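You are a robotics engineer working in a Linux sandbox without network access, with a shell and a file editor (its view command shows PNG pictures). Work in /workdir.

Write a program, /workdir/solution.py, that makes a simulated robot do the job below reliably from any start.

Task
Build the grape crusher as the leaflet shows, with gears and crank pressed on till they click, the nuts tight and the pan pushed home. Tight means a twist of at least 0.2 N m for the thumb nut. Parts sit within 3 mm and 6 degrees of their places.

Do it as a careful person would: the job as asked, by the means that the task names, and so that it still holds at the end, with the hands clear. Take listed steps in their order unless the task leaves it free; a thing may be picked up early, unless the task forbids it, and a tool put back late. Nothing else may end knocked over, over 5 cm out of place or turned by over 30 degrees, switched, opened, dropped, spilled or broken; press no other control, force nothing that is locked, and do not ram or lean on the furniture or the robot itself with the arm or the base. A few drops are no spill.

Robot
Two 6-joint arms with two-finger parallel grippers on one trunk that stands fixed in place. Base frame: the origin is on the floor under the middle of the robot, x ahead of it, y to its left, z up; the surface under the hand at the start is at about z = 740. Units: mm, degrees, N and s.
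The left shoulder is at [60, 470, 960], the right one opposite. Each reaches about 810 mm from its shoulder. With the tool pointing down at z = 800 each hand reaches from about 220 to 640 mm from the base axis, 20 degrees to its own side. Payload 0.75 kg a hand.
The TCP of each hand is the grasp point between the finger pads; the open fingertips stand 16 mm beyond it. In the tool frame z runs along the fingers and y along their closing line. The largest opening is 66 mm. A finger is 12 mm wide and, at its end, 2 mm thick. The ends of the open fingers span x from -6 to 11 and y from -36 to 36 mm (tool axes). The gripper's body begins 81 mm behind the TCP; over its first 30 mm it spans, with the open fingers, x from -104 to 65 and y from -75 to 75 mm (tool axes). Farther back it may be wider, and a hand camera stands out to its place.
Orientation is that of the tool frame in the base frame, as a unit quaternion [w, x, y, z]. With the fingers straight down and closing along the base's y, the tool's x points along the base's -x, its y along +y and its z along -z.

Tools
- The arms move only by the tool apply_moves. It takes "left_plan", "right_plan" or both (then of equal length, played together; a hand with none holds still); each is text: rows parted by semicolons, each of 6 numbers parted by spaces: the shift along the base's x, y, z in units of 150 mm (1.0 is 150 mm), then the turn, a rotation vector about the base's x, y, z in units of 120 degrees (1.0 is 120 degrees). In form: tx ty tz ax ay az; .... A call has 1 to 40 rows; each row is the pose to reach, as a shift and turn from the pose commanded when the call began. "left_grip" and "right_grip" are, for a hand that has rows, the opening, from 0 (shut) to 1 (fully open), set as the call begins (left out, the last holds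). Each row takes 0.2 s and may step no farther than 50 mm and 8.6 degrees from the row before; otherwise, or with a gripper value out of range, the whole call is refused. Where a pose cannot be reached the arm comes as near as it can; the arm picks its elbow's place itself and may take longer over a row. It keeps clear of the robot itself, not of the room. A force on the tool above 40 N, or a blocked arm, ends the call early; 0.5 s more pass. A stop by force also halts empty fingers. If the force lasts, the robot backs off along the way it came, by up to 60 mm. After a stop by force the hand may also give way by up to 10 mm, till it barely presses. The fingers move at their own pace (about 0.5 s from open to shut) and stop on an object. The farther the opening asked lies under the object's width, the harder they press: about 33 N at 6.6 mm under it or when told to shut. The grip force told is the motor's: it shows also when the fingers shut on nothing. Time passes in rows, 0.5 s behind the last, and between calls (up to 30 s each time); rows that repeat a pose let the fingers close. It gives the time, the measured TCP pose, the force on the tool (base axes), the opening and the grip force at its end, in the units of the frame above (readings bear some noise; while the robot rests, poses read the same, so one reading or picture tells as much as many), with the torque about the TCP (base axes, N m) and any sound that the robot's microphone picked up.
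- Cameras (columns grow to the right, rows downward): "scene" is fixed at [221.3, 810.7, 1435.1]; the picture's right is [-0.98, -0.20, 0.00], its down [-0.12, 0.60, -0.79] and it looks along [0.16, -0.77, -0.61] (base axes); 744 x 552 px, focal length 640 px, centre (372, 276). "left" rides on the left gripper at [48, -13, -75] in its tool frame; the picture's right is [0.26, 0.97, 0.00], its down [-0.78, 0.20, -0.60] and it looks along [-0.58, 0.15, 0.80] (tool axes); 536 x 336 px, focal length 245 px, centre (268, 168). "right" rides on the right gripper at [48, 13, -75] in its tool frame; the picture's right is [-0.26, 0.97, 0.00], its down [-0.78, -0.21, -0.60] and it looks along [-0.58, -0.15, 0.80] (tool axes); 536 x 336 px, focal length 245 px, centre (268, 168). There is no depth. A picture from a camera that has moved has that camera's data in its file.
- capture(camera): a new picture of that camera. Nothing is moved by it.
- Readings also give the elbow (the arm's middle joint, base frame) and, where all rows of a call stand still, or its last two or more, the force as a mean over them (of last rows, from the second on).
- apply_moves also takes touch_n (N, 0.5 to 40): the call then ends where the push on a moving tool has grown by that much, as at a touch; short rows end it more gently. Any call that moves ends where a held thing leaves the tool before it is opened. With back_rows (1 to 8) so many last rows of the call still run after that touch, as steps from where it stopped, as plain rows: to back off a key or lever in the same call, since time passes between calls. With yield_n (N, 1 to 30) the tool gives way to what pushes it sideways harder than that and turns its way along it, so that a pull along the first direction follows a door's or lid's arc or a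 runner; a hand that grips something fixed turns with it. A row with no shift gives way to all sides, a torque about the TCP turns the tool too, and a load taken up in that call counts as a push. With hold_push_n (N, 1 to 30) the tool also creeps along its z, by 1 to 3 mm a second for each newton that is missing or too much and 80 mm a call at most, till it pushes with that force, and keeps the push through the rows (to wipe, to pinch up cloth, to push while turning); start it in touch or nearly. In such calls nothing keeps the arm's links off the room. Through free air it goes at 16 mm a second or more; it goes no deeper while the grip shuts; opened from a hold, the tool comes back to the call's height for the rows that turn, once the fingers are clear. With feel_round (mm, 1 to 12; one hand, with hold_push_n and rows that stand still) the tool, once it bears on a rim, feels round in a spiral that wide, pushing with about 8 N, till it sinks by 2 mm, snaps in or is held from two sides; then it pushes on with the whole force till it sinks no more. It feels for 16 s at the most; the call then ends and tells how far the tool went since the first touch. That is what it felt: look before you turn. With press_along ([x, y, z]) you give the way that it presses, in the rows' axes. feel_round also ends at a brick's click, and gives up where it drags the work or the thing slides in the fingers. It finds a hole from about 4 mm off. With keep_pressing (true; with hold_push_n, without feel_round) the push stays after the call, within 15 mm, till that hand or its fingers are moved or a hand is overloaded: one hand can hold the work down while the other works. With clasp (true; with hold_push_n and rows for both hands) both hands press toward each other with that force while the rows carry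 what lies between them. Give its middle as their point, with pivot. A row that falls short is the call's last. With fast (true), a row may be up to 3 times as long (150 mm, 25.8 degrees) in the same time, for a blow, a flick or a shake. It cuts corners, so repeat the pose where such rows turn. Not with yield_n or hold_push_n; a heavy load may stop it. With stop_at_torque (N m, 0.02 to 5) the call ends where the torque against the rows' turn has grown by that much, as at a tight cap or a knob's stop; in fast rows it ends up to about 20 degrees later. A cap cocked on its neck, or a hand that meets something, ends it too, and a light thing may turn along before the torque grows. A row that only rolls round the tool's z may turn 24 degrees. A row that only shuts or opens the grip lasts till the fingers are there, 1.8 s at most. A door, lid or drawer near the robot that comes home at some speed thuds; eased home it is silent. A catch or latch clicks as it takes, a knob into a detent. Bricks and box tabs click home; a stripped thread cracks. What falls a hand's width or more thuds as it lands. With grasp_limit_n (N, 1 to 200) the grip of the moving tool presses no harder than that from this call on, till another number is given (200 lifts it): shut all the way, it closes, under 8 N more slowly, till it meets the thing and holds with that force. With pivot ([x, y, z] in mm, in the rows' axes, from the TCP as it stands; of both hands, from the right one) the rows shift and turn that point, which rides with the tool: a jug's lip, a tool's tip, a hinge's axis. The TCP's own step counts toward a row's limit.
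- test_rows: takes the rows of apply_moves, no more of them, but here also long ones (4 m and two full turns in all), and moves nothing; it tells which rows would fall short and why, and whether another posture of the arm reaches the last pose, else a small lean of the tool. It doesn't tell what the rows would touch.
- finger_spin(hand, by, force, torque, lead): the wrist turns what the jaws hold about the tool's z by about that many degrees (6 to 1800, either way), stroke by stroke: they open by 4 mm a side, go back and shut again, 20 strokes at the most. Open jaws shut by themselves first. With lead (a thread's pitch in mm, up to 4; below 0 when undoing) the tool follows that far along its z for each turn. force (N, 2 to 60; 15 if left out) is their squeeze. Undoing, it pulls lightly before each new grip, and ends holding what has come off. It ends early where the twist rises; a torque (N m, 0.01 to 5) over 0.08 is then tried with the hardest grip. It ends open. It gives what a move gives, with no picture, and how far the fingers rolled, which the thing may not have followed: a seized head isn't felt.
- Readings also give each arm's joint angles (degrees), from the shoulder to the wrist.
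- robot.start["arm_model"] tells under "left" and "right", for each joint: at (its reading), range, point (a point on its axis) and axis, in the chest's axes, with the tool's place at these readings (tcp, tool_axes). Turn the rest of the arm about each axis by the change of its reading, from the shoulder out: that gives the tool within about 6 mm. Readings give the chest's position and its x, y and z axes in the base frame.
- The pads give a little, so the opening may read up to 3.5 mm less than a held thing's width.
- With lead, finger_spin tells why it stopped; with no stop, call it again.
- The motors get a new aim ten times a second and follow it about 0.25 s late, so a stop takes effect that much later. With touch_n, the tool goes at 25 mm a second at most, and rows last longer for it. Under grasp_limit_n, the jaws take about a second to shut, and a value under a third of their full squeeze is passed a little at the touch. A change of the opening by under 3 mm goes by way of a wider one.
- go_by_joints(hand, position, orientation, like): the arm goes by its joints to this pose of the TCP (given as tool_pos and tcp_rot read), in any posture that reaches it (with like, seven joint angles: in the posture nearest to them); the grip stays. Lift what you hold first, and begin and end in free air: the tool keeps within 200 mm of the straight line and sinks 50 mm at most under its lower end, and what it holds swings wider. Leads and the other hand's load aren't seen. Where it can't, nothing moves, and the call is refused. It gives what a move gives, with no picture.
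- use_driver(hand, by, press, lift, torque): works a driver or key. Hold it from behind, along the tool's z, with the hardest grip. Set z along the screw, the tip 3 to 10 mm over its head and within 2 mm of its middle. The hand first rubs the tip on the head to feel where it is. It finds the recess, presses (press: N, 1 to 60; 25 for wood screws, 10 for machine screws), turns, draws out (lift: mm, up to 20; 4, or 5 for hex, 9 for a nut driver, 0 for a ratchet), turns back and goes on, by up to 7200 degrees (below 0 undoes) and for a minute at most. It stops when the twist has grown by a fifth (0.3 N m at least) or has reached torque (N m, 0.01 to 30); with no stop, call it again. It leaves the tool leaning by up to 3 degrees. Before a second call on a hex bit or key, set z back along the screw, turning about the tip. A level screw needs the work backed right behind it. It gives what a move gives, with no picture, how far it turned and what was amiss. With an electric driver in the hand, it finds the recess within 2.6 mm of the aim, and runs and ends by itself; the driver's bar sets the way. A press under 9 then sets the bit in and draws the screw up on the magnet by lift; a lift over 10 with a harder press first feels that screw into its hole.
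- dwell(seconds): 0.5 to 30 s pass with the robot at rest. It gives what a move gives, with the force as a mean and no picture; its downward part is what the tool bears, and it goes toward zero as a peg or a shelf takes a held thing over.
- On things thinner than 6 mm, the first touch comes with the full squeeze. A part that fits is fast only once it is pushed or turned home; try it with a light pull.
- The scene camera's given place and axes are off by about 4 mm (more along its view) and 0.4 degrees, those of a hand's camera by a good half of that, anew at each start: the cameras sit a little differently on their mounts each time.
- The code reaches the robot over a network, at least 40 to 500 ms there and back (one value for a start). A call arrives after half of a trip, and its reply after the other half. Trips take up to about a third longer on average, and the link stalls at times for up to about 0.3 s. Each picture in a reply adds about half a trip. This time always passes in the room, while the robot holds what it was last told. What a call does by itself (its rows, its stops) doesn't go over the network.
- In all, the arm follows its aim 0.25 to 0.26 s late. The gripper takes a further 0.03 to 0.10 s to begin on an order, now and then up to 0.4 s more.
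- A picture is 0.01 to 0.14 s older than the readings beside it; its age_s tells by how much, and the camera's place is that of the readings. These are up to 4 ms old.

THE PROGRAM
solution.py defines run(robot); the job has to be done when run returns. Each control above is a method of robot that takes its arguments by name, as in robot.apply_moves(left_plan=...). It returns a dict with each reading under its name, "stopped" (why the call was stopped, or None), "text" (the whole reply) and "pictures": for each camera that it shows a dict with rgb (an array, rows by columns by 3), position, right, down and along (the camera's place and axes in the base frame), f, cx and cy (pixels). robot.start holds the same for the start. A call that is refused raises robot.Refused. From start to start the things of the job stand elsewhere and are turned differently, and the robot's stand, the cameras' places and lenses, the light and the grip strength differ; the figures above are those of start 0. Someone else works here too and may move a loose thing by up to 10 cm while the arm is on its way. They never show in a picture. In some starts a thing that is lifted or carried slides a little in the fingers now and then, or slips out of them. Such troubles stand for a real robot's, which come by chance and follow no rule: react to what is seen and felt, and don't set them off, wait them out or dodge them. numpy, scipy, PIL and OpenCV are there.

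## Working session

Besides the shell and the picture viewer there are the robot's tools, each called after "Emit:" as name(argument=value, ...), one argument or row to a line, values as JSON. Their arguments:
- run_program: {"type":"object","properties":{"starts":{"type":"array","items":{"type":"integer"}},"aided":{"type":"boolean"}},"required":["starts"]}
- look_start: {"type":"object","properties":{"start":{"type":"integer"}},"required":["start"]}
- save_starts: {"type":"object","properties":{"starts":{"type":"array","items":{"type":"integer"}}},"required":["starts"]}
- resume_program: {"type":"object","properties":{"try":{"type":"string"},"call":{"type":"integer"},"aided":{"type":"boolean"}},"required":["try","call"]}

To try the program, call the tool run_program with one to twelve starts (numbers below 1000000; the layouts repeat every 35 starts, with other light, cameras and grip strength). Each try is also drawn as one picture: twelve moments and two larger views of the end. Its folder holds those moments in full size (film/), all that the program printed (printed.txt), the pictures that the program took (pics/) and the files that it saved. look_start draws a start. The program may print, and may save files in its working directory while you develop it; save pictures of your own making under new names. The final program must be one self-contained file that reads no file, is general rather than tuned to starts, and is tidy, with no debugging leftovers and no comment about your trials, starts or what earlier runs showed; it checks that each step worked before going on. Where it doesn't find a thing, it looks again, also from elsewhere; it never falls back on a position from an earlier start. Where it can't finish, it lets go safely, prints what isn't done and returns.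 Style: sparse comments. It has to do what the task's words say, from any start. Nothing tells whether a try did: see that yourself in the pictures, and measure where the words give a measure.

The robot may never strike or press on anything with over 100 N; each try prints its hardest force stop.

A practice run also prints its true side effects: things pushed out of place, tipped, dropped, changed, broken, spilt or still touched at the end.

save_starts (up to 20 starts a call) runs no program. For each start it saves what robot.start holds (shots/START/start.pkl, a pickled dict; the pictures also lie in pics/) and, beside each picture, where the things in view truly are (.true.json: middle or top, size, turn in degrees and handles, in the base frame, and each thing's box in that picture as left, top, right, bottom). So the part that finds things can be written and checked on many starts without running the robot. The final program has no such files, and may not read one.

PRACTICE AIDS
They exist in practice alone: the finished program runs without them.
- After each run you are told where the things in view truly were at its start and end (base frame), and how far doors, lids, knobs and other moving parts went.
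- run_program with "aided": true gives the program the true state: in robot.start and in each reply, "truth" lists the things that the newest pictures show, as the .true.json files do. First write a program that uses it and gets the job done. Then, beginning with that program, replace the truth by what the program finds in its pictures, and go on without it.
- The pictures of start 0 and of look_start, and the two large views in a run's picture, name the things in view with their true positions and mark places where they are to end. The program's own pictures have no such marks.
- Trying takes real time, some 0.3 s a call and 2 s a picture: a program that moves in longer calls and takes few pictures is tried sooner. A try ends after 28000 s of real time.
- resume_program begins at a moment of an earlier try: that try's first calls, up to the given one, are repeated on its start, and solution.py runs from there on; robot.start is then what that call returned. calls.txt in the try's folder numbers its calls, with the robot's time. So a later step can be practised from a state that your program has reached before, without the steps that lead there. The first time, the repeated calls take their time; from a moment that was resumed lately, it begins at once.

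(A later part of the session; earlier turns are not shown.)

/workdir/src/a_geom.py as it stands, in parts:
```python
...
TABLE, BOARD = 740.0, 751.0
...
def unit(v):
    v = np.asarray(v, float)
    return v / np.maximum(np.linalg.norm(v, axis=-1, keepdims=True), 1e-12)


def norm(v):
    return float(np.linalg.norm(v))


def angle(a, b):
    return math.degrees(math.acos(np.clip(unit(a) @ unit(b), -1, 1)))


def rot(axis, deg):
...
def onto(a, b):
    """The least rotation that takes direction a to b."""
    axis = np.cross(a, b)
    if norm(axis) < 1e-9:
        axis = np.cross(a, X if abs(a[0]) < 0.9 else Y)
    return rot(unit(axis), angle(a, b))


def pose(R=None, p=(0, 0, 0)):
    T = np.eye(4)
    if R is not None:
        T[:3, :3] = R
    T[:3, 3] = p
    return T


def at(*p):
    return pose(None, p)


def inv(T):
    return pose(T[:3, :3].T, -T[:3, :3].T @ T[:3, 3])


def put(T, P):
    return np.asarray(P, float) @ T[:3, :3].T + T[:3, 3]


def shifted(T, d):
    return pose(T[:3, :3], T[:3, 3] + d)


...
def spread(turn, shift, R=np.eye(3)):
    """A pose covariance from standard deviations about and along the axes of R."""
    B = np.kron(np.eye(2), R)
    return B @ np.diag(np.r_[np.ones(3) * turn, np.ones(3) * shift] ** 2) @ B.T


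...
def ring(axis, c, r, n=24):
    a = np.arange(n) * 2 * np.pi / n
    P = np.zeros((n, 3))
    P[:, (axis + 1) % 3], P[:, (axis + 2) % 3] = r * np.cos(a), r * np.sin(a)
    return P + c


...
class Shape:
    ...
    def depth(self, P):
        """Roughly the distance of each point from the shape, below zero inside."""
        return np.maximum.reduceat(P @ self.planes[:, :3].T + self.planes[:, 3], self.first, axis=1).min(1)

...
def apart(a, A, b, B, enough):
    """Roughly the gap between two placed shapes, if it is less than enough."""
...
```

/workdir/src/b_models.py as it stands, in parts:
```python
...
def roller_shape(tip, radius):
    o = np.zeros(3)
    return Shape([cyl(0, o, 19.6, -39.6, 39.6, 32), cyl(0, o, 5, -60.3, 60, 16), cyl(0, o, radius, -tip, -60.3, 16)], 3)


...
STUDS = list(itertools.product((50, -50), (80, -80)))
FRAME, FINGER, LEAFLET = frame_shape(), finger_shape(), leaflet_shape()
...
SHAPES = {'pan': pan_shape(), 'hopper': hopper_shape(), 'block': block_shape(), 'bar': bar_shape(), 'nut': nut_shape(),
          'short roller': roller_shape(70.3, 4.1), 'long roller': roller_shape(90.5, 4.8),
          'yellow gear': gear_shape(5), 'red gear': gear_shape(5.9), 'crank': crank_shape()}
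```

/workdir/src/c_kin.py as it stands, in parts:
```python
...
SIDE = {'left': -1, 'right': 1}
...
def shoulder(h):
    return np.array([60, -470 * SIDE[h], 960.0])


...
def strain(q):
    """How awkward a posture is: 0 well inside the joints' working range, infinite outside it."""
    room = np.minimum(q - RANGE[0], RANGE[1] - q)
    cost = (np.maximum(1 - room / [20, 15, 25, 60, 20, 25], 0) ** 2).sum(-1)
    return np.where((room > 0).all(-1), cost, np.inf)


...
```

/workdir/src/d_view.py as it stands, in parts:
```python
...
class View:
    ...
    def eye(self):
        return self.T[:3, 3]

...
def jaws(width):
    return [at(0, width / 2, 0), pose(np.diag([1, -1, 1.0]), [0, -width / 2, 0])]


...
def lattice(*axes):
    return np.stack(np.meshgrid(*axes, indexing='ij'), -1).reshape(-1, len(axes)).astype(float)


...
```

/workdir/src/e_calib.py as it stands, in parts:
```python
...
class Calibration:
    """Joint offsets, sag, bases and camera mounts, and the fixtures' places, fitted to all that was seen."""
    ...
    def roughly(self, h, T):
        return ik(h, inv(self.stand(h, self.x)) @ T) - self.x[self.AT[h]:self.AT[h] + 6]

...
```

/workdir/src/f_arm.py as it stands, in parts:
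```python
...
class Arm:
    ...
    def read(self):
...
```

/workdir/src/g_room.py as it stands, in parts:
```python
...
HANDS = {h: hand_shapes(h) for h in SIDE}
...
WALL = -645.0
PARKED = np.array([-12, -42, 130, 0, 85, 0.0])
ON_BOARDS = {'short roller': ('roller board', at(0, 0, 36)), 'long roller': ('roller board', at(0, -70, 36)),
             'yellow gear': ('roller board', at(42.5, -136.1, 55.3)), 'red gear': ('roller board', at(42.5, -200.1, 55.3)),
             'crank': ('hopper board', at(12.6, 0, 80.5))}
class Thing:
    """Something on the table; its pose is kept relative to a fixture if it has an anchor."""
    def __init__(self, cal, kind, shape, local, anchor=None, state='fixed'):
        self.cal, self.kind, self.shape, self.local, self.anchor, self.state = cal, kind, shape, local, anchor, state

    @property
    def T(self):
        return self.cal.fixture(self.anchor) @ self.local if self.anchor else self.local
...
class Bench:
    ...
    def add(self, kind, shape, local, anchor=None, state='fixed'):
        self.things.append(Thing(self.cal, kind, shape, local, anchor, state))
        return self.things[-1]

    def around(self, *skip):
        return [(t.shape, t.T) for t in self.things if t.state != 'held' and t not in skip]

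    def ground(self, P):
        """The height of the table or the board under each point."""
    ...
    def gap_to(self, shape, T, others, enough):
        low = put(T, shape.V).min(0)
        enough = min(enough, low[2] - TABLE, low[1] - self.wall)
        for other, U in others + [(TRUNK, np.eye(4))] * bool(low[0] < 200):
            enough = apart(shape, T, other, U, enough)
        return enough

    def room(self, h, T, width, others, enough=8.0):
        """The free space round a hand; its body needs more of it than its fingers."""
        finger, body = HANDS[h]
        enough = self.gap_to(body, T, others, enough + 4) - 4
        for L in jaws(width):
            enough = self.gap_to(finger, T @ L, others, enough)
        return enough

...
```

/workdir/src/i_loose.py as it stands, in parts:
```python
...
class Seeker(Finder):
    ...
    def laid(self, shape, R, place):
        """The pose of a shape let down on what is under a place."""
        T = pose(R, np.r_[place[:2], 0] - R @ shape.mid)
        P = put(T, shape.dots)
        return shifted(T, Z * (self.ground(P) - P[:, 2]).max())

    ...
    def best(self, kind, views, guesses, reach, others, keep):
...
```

```bash
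cd /workdir && cat > src/j_plan.py <<'EOF'


# ---------------------------------------------------------------- grasps, and plans that chain them

TIP = np.array([2.5, 0, 16.0])
STAND_OFF = 42.0


def fan(point, closing, approach, leans, depth, width, cost=0.0):
    """Grasps that close along one line, leaning about it, with the fingertips this far beyond a point."""
    grasps = []
    for lean, y in itertools.product(leans, (closing, -closing)):
        z = rot(closing, lean) @ approach
        R = np.array([np.cross(y, z), y, z]).T
        grasps.append((pose(R, point + z * depth - R @ TIP), width, cost))
    return grasps


def grasps_of(kind):
    o, full = np.zeros(3), range(0, 360, 12)
    if kind == 'block':
        return (fan(o, X, -Z, range(0, 181, 6), 4.5, 18) + fan(o, Y, -Z, range(0, 181, 15), 5, 27.8, 1.0)
                + fan(9.5 * Y, Z, X, range(0, 360, 15), 5, 16.6, 1.5))
    if kind == 'nut':
        return fan(2.5 * Z, Y, -Z, range(0, 181, 9), 4, 25.8)
    if kind == 'bar':
        spots = [(y * Y + 4.75 * Z, abs(y) / 50) for y in (0, 20, -20, 44, -44)]
        return sum((fan(p, X, -Z, range(0, 66, 6), 4.5, 14, c) + fan(p, X, Z, range(0, 61, 15), 2.3, 14, c)
                    + fan(p, Z, X, range(-60, 61, 15), 4, 8.5, c) for p, c in spots), [])
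    if kind.endswith('roller'):
        return sum((fan(x * X, Y, -Z, range(-20, 61, 10), 6, 39.2, abs(x) / 20) for x in (0, -12)), [])
    if kind.endswith('gear'):
        return [(G, w, 1.5 * (1 - G[0, 2])) for G, w, _ in fan(o, rot(X, 15) @ Y, rot(X, 15) @ -Z, range(-90, 1, 10), 3, 45.4)]
    if kind == 'crank':
        return [(pose(rot(X, a)) @ G, w, (a / 70) ** 2) for a in range(-48, 49, 12) for G, w, _ in fan(o, Y, -Z, range(-80, 1, 10), 5, 21.2)]
    if kind == 'pan':
        return fan(-62 * X, Y, -Z, range(-70, -9, 10), 4, 16) + sum((fan([-48.8, y, 12], X, -Z, range(-50, 51, 10), 7, 2, 0.5) for y in (-24, 24)), [])
    return (fan([0, 41, 36], unit([0, 46.1, -8.9]), -unit([0, 8.9, 46.1]), range(-60, 61, 10), 7, 1.7)
            + fan([44.1, 0, 36], unit([46.1, 0, -6.2]), -unit([6.2, 0, 46.1]), range(-60, 61, 10), 7, 1.7))


def spins(kind):
    """The turns that leave a part as it is."""
    axis, step = {'nut': (Z, 15), 'pan': (Z, 360), 'crank': (Z, 360), 'short roller': (X, 10), 'long roller': (X, 10),
                  'yellow gear': (X, 30), 'red gear': (X, 30)}.get(kind, (Z, 180))
    return np.array([pose(rot(axis, a)) for a in range(0, 360, step)])


def usable(kind, G, width):
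    """Whether a grasp leaves the rest of the hand clear of the part."""
    finger, body = HANDS['left']
    shape = SHAPES[kind]
    return apart(body, G, shape, np.eye(4), 9) > 8 and min(apart(finger, G @ L, shape, np.eye(4), 2) for L in jaws(width + 6)) > 1.5


class Station:
    """A pose at which a part may be taken or left; way leads out of it."""

    def __init__(self, T, way, cost=0.0, role='table'):
        self.T, self.way, self.cost, self.role = T, np.asarray(way, float), cost, role


class Grasp:
    def __init__(self, arm, T, width, station):
        self.arm, self.T, self.width, self.station = arm, T, width, station


class Planner(Seeker):
    """Finds how to take a part and get it to a goal, setting it down or handing it over on the way if need be."""

    grasp_lists = {}

    def free_spots(self, thing, avoid=()):
        """Level places with room round them for a part, well spread."""
        size = max(thing.shape.radius * 0.75, 30)
        P = lattice(np.arange(-200, 160, 20), np.arange(-560, 500, 20), [0]) + self.frame.T[:3, 3]
        rims = np.array([self.ground(P + d) for d in ring(2, 0, min(thing.shape.radius, 62) + 6, 12)])
        P[:, 2] = rims[0] + 12
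        others = [(t.shape, t.T) for t in self.things if t is not thing and t.state != 'held' and not t.kind.endswith('board')]
        posts = [(np.vstack(t.shape.solids[1:]), t.T) for t in self.things if t.kind.endswith('board')]
        room = np.min([shape.depth(put(inv(T), P)) for shape, T in others + list(avoid)], 0)
        for V, T in posts:
            room = np.minimum(room, np.linalg.norm(put(T, V)[:, None, :2] - P[:, :2], axis=2).min(0))
        reach = np.min([np.linalg.norm(P - shoulder(h), axis=1) for h in SIDE], 0)
        keep = (np.ptp(rims, axis=0) == 0) & (room > size + 8) & (reach < 680) & (reach > 370) & (P[:, 0] - self.frame.T[0, 3] > size - 225)
        P, score, spots = P[keep], np.minimum(room[keep], size + 40) - 0.06 * np.linalg.norm(P[keep] - self.frame.T[:3, 3] + 130 * X, axis=1), []
        while len(P) and len(spots) < 14:
            spots.append(P[score.argmax()])
            far = np.linalg.norm(P - spots[-1], axis=1) > 55
            P, score = P[far], score[far]
        return spots

    def stopovers(self, thing, avoid=()):
        sides = [(up, period) for up, period in SIDES_UP[thing.kind][:4 if thing.kind == 'block' else 3 if thing.kind == 'nut' else 1]]
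        stations = [Station(self.laid(thing.shape, rot(Z, a) @ onto(up, Z), p), 25 * Z, 0.0 if up[2] > 0.9 else 1.5)
                    for p in self.free_spots(thing, avoid) for up, period in sides for a in range(0, period, 15 if up[2] > 0.9 else 30)]
        if thing.kind == 'bar':
            stations += [Station(pose(rot(Z, a) @ rot(X, b) @ rot(Y, c), [400, 0, 1010]), 0 * Z, 1.5, 'air')
                         for a in range(0, 180, 30) for b in (-40, 0, 40, 90) for c in range(0, 360, 30)]
        return stations

    def reach_costs(self, h, T, way, width):
        """A quick price for tool poses, from the arm's posture and the table alone."""
        cost = np.full(T.shape[:-2], np.inf)
        finger, body = HANDS[h]
        ok = (T[..., 2, 2] < 0.3) & (T[..., 2, :3] @ body.V[::3].T + T[..., 2, 3:] > TABLE + 8).all(-1)
        T, way = T[ok], np.broadcast_to(way, cost.shape + (3,))[ok]
        back, out = T.copy(), T.copy()
        back[:, :3, 3] -= T[:, :3, 2] * STAND_OFF
        out[:, :3, 3] += way
        q = [self.cal.roughly(h, U) for U in (T, back, out)]
        swing = np.maximum(np.abs(q[1] - q[0]).max(1), np.abs(q[2] - q[0]).max(1))
        cost[ok] = np.nan_to_num(strain(q[0]) + 0.5 * np.maximum(strain(q[1]), strain(q[2])) + (swing / 30) ** 4 + 0.8 * (1 + T[:, 2, 2]), nan=np.inf, posinf=np.inf)
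        return cost

    def crowding(self, thing, grasp, others):
        """The price of how little room a grasp leaves at a station."""
        h, T, way = grasp.arm.h, grasp.T, grasp.station.way
        room = self.room(h, T, grasp.width + 7, others)
        if room > 0.7:
            near = min(self.room(h, shifted(T, -T[:3, 2] * d), grasp.width + 8, others) for d in (12, 26, STAND_OFF))
            room = min(room, near, *(self.room(h, shifted(T, way * share), grasp.width, others) for share in (0.5, 1)))
        if room > 0.7 and grasp.station.role == 'table':
            lifted = shifted(grasp.station.T, 6 * Z)
            room = min(room, self.gap_to(thing.shape, lifted, others, 6) * 2 - 3)
        return 1.5 * (1 - room / 8) ** 2 if room > 0.7 else np.inf

    def hand_parts(self, h, T, width):
        finger, body = HANDS[h]
        return [(body, T)] + [(finger, T @ L) for L in jaws(width)]

    def plan(self, thing, goals, stopovers=(), ignore=()):
        """The cheapest chain of grasps from where a part is to a goal, as (take, leave) pairs, and its price."""
        kind, arms = thing.kind, list(self.arms.values())
        if kind not in self.grasp_lists:
            self.grasp_lists[kind] = [g for g in grasps_of(kind) if usable(kind, *g[:2])]
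        classes = [(arm, *g) for arm in arms for g in self.grasp_lists[kind]]
        holder = next((a for a in arms if a.held is thing), None)
        if holder:
            classes.append((holder, inv(holder.hold), holder.span, 0.0))
        start = Station(thing.T, thing.way, 0.0, 'start')
        stations, S = [start] + list(goals) + list(stopovers), spins(kind)
        places = np.array([s.T for s in stations])[:, None, None] @ S[None, None]
        G, hands = np.array([c[1] for c in classes]), np.array([c[0].h for c in classes])
        ways = np.array([s.way for s in stations])[:, None, None]
        table = np.empty((len(stations), len(classes), len(S)), np.float32)
        for h in SIDE:
            table[:, hands == h] = self.reach_costs(h, places @ G[None, hands == h, None], ways, 0)
        table += np.array([c[3] for c in classes])[:, None] / 2 + np.array([s.cost for s in stations])[:, None, None] / 2
        if holder:
            table[0], table[0, -1], table[1 + len(goals):, -1] = np.inf, 0, table[1 + len(goals):, -1]
        air = np.array([s.role == 'air' for s in stations])
        others, checked, clashes = self.around(thing, *ignore), {(0, len(classes) - 1, 0)} if holder else set(), []
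        costs, other_hand = table.min(2), hands[:, None] != np.array(list(SIDE))
        for _ in range(4000):
            chain, price = cheapest(costs, len(goals), air, other_hand, len(classes) - 1 if holder else None)
            if not chain:
                break
            steps, sound = [], True
            for m, k in chain:
                n = int(table[m, k].argmin())
                steps.append(Grasp(classes[k][0], places[m, 0, n] @ G[k], classes[k][2], stations[m]))
                steps[-1].part = places[m, 0, n]
                if sound and (m, k, n) not in checked:
                    checked.add((m, k, n))
                    extra = self.crowding(thing, steps[-1], others)
                    table[m, k, n] += extra
                    costs[m, k], sound = table[m, k].min(), extra < 0.25
            for i in range(1, len(steps) - 1, 2):
                give, take = steps[i:i + 2]
                if sound and give.station.role == 'air' and not self.can_pass(give, take):
                    costs[chain[i + 1]], sound = np.inf, False
            if sound:
                return list(zip(steps[::2], steps[1::2])), price
        return None, np.inf

    def can_pass(self, give, take):
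        giver = self.hand_parts(give.arm.h, give.T, give.width + 12)
        return (norm(give.T[:3, 3] - take.T[:3, 3]) > 38 and angle(give.T[:3, 2], take.T[:3, 2]) > 70
                and min(self.room(take.arm.h, shifted(take.T, -take.T[:3, 2] * d), take.width + 14, giver, 14) for d in (0, STAND_OFF)) > 12)


def cheapest(costs, goals, air, other_hand, held):
    """The best chain of (station, grasp) from station 0 to one of the next few, by up to three grasps.

    In the air a part can only pass from one hand to the other."""
    first = 1 + goals
    values, moves = [costs[1:first].min(0)], []
    for _ in range(2 if len(costs) > first else 0):
        onward = costs[first:] + values[-1]
        if held is not None:
            onward[:, held] = np.inf
        by_hand = np.stack([np.where(air[first:, None] & ~other_hand[:, j], np.inf, onward) for j in (0, 1)])
        then, rest = by_hand.argmin(2), by_hand.min(2)
        mine = other_hand[:, 0].astype(int)
        total = costs[first:] + rest[mine].T + 3.0
        via = total.argmin(0)
        moves.append((first + via, then[mine, via]))
        values.append(total.min(0))
    totals = costs[0] + np.array(values)
    legs, k = np.unravel_index(totals.argmin(), totals.shape)
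    price, chain = float(totals[legs, k]), [(0, k)]
    if not np.isfinite(price):
        return None, price
    for via, then in moves[:legs][::-1]:
        chain += [(via[k], k), (via[k], then[k])]
        k = then[k]
    return chain + [(1 + costs[1:first, k].argmin(), k)], price
EOF
python3 - <<'EOF'
s=open('/workdir/src/g_room.py').read()
s=s.replace("local, anchor, state\n\n    @property","local, anchor, state\n        self.way = -X * 26 if kind.endswith(('gear', 'crank')) else Z * 25\n\n    @property")
open('/workdir/src/g_room.py','w').write(s)
s=open('/workdir/src/j_plan.py').read()
s=s.replace("            table[0], table[0, -1], table[1 + len(goals):, -1] = np.inf, 0, table[1 + len(goals):, -1]\n","            table[0], table[0, -1] = np.inf, 0\n")
s=s.replace("def reach_costs(self, h, T, way, width):","def reach_costs(self, h, T, way):").replace("ways, 0)","ways)").replace("others, checked, clashes = self.around(thing, *ignore), {(0, len(classes) - 1, 0)} if holder else set(), []","others, checked = self.around(thing, *ignore), {(0, len(classes) - 1, 0)} if holder else set()")
s=s.replace("        finger, body = HANDS[h]\n        ok = (T","        body = HANDS[h][1]\n        ok = (T").replace("    o, full = np.zeros(3), range(0, 360, 12)\n","    o = np.zeros(3)\n")
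open('/workdir/src/j_plan.py','w').write(s)
EOF
cat > tools/p1.py <<'EOF'
exec(open('/workdir/tools/dev2.py').read())
class FA:
    def __init__(s,h): s.h=h; s.held=None; s.q=PARKED
def fake(x,y):
    b=Planner.__new__(Planner); b.cal=Calibration(); b.things=[]; b.cal.base['frame']=at(x,y,740); b.frame=b.add('frame',FRAME,np.eye(4),'frame'); b.wall=y+WALL
    b.add('leaflet',LEAFLET,at(180,0,0),'frame'); b.arms={h:FA(h) for h in SIDE}; return b
def best_at(b,kind,st):
    th=Thing(b.cal,kind,SHAPES[kind],st[0].T); out={}
    gs=[g for g in grasps_of(kind) if usable(kind,*g[:2])]; G=np.array([g[0] for g in gs]); S=spins(kind); others=b.around()
    for h in SIDE:
        T=np.array([s.T for s in st])[:,None,None]@S[None,None]@G[None,:,None]; c=b.reach_costs(h,T,st[0].way)+np.array([g[2] for g in gs])[:,None]+np.array([s.cost for s in st])[:,None,None]; best=(np.inf,None)
        for i in np.argsort(c.ravel())[:400]:
            k=np.unravel_index(i,c.shape)
            if not c[k]<best[0]: break
            e=c[k]+b.crowding(th,Grasp(b.arms[h],T[k],gs[k[1]][1],st[k[0]]),others)
            if e<best[0]: best=(e,angle(T[k][:3,2],-Z),gs[k[1]][1],k[0])
        out[h]=best
    return ' '.join('%s%.1f/%d/w%d/%d'%(h[0].upper(),*v) for h,v in out.items() if v[1] is not None) or 'NONE'
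if __name__=='__main__':
  print({k:(len(grasps_of(k)),sum(usable(k,*g[:2]) for g in grasps_of(k))) for k in SHAPES})
  for x,y in ((480,-150),(480,55),(530,-150),(530,-50),(535,0),(532,50),(579,-55),(576,-97)):
    b=fake(x,y); F=b.frame.T; print('==',x,y)
    def go(kind,p,way,Rs=(np.eye(3),)):
        r=best_at(b,kind,[Station(F@pose(R,p),way,i*.0,'goal') for i,R in enumerate(Rs)]); b.add(kind,SHAPES[kind],at(*p),'frame','built'); return r
    print(' pan',best_at(b,'pan',[Station(F@at(-60,0,31.5),-50*X,0,'goal')])); b.add('pan',SHAPES['pan'],at(-6,0,31),'frame','built')
    print(' blocks',' | '.join(go('block',(a,c,95.3),34*Z) for a in (50,-50) for c in (21,-21)))
    print(' rollers',go('short roller',(0,21,99.5),30*Z),'|',go('long roller',(0,-21,99.5),30*Z))
    print(' bars',' | '.join(go('bar',(a,0,114.5),34*Z) for a in (50,-50)))
    print(' gears',' | '.join(go(k,(-65.7,c,99.5),w*-X,[rot(X,a) for a in (0,10,20)]) for k,c,w in (('yellow gear',21,16),('red gear',-21,36))))
    print(' hopper',go('hopper',(0,0,123.5),26*Z)); print(' nuts',' | '.join(go('nut',(a,c,133.3),22*Z) for a,c in STUDS))
    print(' crank',go('crank',(-80.3,-21,99.5),-26*X,[rot(X,a) for a in (0,-30,30)]))
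EOF
python3 tools/p1.py
```

```text
{'pan': (58, np.int64(44)), 'hopper': (52, np.int64(40)), 'block': (136, 136), 'bar': (250, np.int64(171)), 'nut': (42, 42), 'short roller': (36, 36), 'long roller': (36, 36), 'yellow gear': (20, 20), 'red gear': (20, 20), 'crank': (162, np.int64(90))}
== 480 -150
 pan R0.0/9/w16/0
 blocks R0.6/5/w18/0 | R0.5/0/w18/0 | L1.4/48/w18/0 R0.5/0/w18/0 | R0.5/0/w18/0
 rollers R0.0/0/w39/0 | NONE
 bars R1.0/23/w14/0 | L1.4/42/w14/0 R1.0/23/w14/0
 gears L1.6/58/w45/1 R1.1/73/w45/1 | R2.6/48/w45/0
 hopper L0.9/50/w1/0 R0.0/7/w1/0
 nuts L0.9/45/w25/0 R0.3/17/w25/0 | R0.0/0/w25/0 | L0.4/26/w25/0 R0.0/0/w25/0 | R0.0/0/w25/0
 crank L1.6/45/w21/1 R1.0/9/w21/0
== 480 55
 pan L0.0/9/w16/0 R0.2/29/w16/0
 blocks L0.7/23/w18/0 | L0.8/36/w18/0 R1.8/48/w18/0 | L0.5/0/w18/0 R0.7/36/w18/0 | L0.5/5/w18/0 R0.7/23/w18/0
 rollers L0.0/9/w39/0 R0.7/31/w39/0 | NONE
 bars L1.1/29/w14/0 R1.5/48/w14/0 | L1.0/23/w14/0 R1.1/29/w14/0
 gears L1.2/51/w45/0 R2.0/73/w45/1 | L1.9/69/w45/0 R2.0/69/w45/0
 hopper L0.0/7/w1/0 R0.1/30/w1/0
 nuts L0.1/8/w25/0 | R0.5/26/w25/0 | L0.0/0/w25/0 R1.2/63/w25/0 | L0.4/17/w25/0 R0.1/8/w25/0
 crank L1.0/9/w21/0 R1.1/15/w21/0
== 530 -150
 pan R0.0/9/w16/0
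 blocks R0.7/36/w18/0 | R0.7/17/w18/0 | R0.5/0/w18/0 | R0.5/0/w18/0
 rollers R0.0/9/w39/0 | NONE
 bars R1.0/23/w14/0 | L2.0/59/w14/0 R1.0/23/w14/0
 gears L2.0/62/w45/0 R1.1/61/w45/0 | R1.5/77/w45/1
 hopper R0.0/7/w1/0
 nuts L1.6/53/w25/0 R0.9/26/w25/0 | R0.1/8/w25/0 | L0.6/36/w25/0 R0.1/8/w25/0 | R0.0/0/w25/0
 crank L2.8/56/w21/1 R1.0/9/w21/0
== 530 -50
 pan L0.5/29/w16/0 R0.0/9/w16/0
 blocks R2.9/48/w18/0 | R1.1/42/w18/0 | L0.7/36/w18/0 R0.6/17/w18/0 | L1.2/42/w18/0 R0.6/5/w18/0
 rollers R0.1/22/w39/0 | NONE
 bars R1.4/42/w14/0 | L1.3/29/w14/0 R1.0/23/w14/0
 gears L1.1/61/w45/0 R1.1/61/w45/0 | L2.2/77/w45/1 R2.0/78/w45/2
 hopper L0.2/40/w1/0 R0.0/12/w1/0
 nuts L0.6/36/w25/0 | R0.3/17/w25/0 | L0.2/17/w25/0 R0.8/45/w25/0 | L1.3/63/w25/0 R0.0/0/w25/0
 crank L1.2/35/w21/1 R1.0/9/w21/0
== 535 0
 pan L0.1/19/w16/0 R0.1/19/w16/0
 blocks NONE | NONE | L0.7/17/w18/0 R0.7/36/w18/0 | L0.8/36/w18/0 R0.7/17/w18/0
 rollers L0.4/22/w39/0 R0.7/31/w39/0 | NONE
 bars L2.1/59/w14/0 R2.1/59/w14/0 | L1.1/23/w14/0 R1.1/23/w14/0
 gears L1.1/61/w45/0 R1.5/61/w45/0 | L1.9/81/w45/1 R1.8/78/w45/1
 hopper L0.1/22/w1/0 R0.1/22/w1/0
 nuts L0.5/26/w25/0 | R0.5/26/w25/0 | L0.1/8/w25/0 R1.0/54/w25/0 | L1.0/54/w25/0 R0.1/8/w25/0
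 crank L1.1/23/w21/0 R1.1/19/w21/0
== 532 50
 pan L0.0/9/w16/0 R0.5/29/w16/0
 blocks L1.3/42/w18/0 | L3.2/48/w18/0 | L0.6/5/w18/0 R1.2/42/w18/0 | L0.6/17/w18/0 R0.7/36/w18/0
 rollers L0.0/14/w39/0 | NONE
 bars L1.4/42/w14/0 | L1.0/23/w14/0 R1.3/29/w14/0
 gears L1.2/51/w45/0 R2.0/76/w45/0 | L1.9/78/w45/1 R1.9/78/w45/1
 hopper L0.0/12/w1/0 R0.2/40/w1/0
 nuts L0.3/17/w25/0 | R0.7/36/w25/0 | L0.0/0/w25/0 R1.4/63/w25/0 | L0.8/45/w25/0 R0.2/17/w25/0
 crank L1.0/9/w21/0 R1.1/20/w21/2
== 579 -55
 pan L1.5/50/w16/0 R0.0/9/w16/0
 blocks NONE | NONE | L1.8/48/w18/0 R0.7/36/w18/0 | R0.7/17/w18/0
 rollers R0.8/31/w39/0 | NONE
 bars NONE | L1.5/48/w14/0 R1.1/29/w14/0
 gears L1.2/61/w45/0 R1.1/61/w45/0 | L2.4/77/w45/1 R1.3/85/w45/1
 hopper L0.8/50/w1/0 R0.1/22/w1/0
 nuts L1.0/53/w25/0 | R0.5/26/w25/0 | L0.4/26/w25/0 R0.8/45/w25/0 | L2.5/72/w25/0 R0.1/8/w25/0
 crank L1.3/41/w21/1 R1.0/9/w21/0
== 576 -97
 pan R0.0/9/w16/0
 blocks NONE | NONE | R0.7/17/w18/0 | R0.6/11/w18/0
 rollers R0.1/22/w39/0 | NONE
 bars R2.4/54/w14/0 | L2.0/59/w14/0 R1.0/23/w14/0
 gears L1.6/65/w45/1 R1.1/81/w45/1 | L2.9/77/w45/1 R1.2/85/w45/1
 hopper R0.0/12/w1/0
 nuts L1.4/63/w25/0 | R0.4/26/w25/0 | L0.5/36/w25/0 R0.6/36/w25/0 | R0.0/0/w25/0
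 crank L1.8/45/w21/1 R1.0/9/w21/0
```

```bash
cd /workdir && python3 - <<'EOF'
s=open('src/j_plan.py').read()
s=s.replace("+ fan(o, Y, -Z, range(0, 181, 15), 5, 27.8, 1.0)\n","+ fan(o, Y, -Z, range(0, 181, 15), 5, 27.8, 1.0)\n                + fan(6 * Z, Y, -Z, range(30, 55, 6), 6, 27.8, 0.5)\n               ")
s=s.replace("\n                                + fan(9.5","\n                + fan(9.5")
s=s.replace("for y in (0, 20, -20, 44, -44)]","for y in (0, 20, -20, 44, -44, 60, -60)]")
s=s.replace("fan(x * X, Y, -Z, range(-20, 61, 10), 6, 39.2, abs(x) / 20) for x in (0, -12))","fan(x * X, Y, -Z, range(-50, 21, 10), 5, 39.2, abs(x) / 20) for x in (0, -12))")
s=s.replace("room = self.room(h, T, grasp.width + 7, others)\n","wide = grasp.width + (5 if grasp.station.role == 'goal' else 7)\n        room = self.room(h, T, wide, others)\n").replace("grasp.width + 8, others) for d","wide, others) for d")
s=s.replace("'short roller': (X, 10), 'long roller': (X, 10)","'short roller': (X, 6), 'long roller': (X, 6)")
open('src/j_plan.py','w').write(s)
s=open('tools/p1.py').read()
s=s[:s.index("  for x,y in ((480")]+'''  for x,y in ((480,-150),(480,55),(530,-50),(535,0),(532,50),(579,-55),(576,-97)):
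    b=fake(x,y); F=b.frame.T; print('==',x,y)
    def go(kind,p,way,alts):
        r=best_at(b,kind,[Station(F@pose(R,np.add(p,(0,0,dz))),way-dz*Z,c,'goal') for R,dz,c in alts]); b.add(kind,SHAPES[kind],at(*p),'frame','built'); return r
    I=np.eye(3); b.add('pan',SHAPES['pan'],at(-6,0,31),'frame','built')
    print(' blocks',' | '.join(go('block',(a,c,95.3),34*Z,[(I,0,0),(I,23,1.5)]) for a in (50,-50) for c in (21,-21)))
    print(' rollers',' | '.join(go(k,(0,c,99.5),30*Z,[(I,d,d/5) for d in (0,3,6,9,12)]) for k,c in (('short roller',21),('long roller',-21))))
    print(' bars',' | '.join(go('bar',(a,0,114.5),34*Z,[(rot(Y,-r),r/8,r/4) for r in (0,4,8)]) for a in (50,-50)))
'''
open('tools/p1.py','w').write(s)
EOF
python3 tools/p1.py
```

```text
{'pan': (58, np.int64(44)), 'hopper': (52, np.int64(40)), 'block': (146, 146), 'bar': (350, np.int64(255)), 'nut': (42, 42), 'short roller': (32, 32), 'long roller': (32, np.int64(31)), 'yellow gear': (20, 20), 'red gear': (20, 20), 'crank': (162, np.int64(90))}
== 480 -150
 blocks R0.6/5/w18/0 | R0.5/0/w18/0 | L1.4/48/w18/0 R0.5/0/w18/0 | L3.8/59/w18/1 R0.5/0/w18/0
 rollers R0.0/0/w39/0 | R1.6/29/w39/1
 bars L6.0/60/w14/2 R1.0/23/w14/0 | L1.6/42/w14/0 R1.0/23/w14/0
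== 480 55
 blocks L0.7/23/w18/0 R4.4/59/w18/1 | L0.8/36/w18/0 R1.8/48/w18/0 | L0.5/0/w18/0 R0.7/36/w18/0 | L0.5/5/w18/0 R0.7/23/w18/0
 rollers L0.0/5/w39/0 R0.7/31/w39/0 | R1.7/29/w39/1
 bars L1.1/29/w14/0 R1.7/48/w14/0 | L1.0/23/w14/0 R1.1/29/w14/0
== 530 -50
 blocks R2.9/48/w18/0 | R1.1/42/w18/0 | L0.7/36/w18/0 R0.6/17/w18/0 | L1.2/42/w18/0 R0.6/5/w18/0
 rollers L1.6/40/w39/0 R0.1/23/w39/0 | R1.6/29/w39/1
 bars L3.4/59/w14/0 R1.6/42/w14/0 | L1.3/42/w14/0 R1.0/23/w14/0
== 535 0
 blocks L3.5/66/w18/1 | R3.5/66/w18/1 | L0.7/17/w18/0 R0.7/36/w18/0 | L0.8/36/w18/0 R0.7/17/w18/0
 rollers L0.3/39/w39/0 R0.7/31/w39/0 | R1.9/31/w39/1
 bars L2.3/59/w14/0 R2.3/59/w14/0 | L1.1/23/w14/0 R1.1/23/w14/0
== 532 50
 blocks L1.3/42/w18/0 | L3.1/54/w18/1 | L0.6/5/w18/0 R1.2/42/w18/0 | L0.6/17/w18/0 R0.7/36/w18/0
 rollers L0.0/15/w39/0 | R2.6/31/w39/1
 bars L1.6/42/w14/0 R3.6/59/w14/0 | L1.0/23/w14/0 R1.3/42/w14/0
== 579 -55
 blocks NONE | NONE | L1.8/48/w18/0 R0.7/36/w18/0 | L4.3/59/w18/1 R0.7/17/w18/0
 rollers R0.3/32/w39/0 | R1.9/31/w39/1
 bars R4.2/54/w14/1 | L1.7/48/w14/0 R1.1/29/w14/0
== 576 -97
 blocks NONE | R3.6/29/w27/1 | L3.6/66/w18/1 R0.7/17/w18/0 | R0.6/11/w18/0
 rollers R0.1/23/w39/0 | R1.6/29/w39/1
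 bars R2.6/54/w14/0 | L2.2/59/w14/0 R1.0/23/w14/0
```

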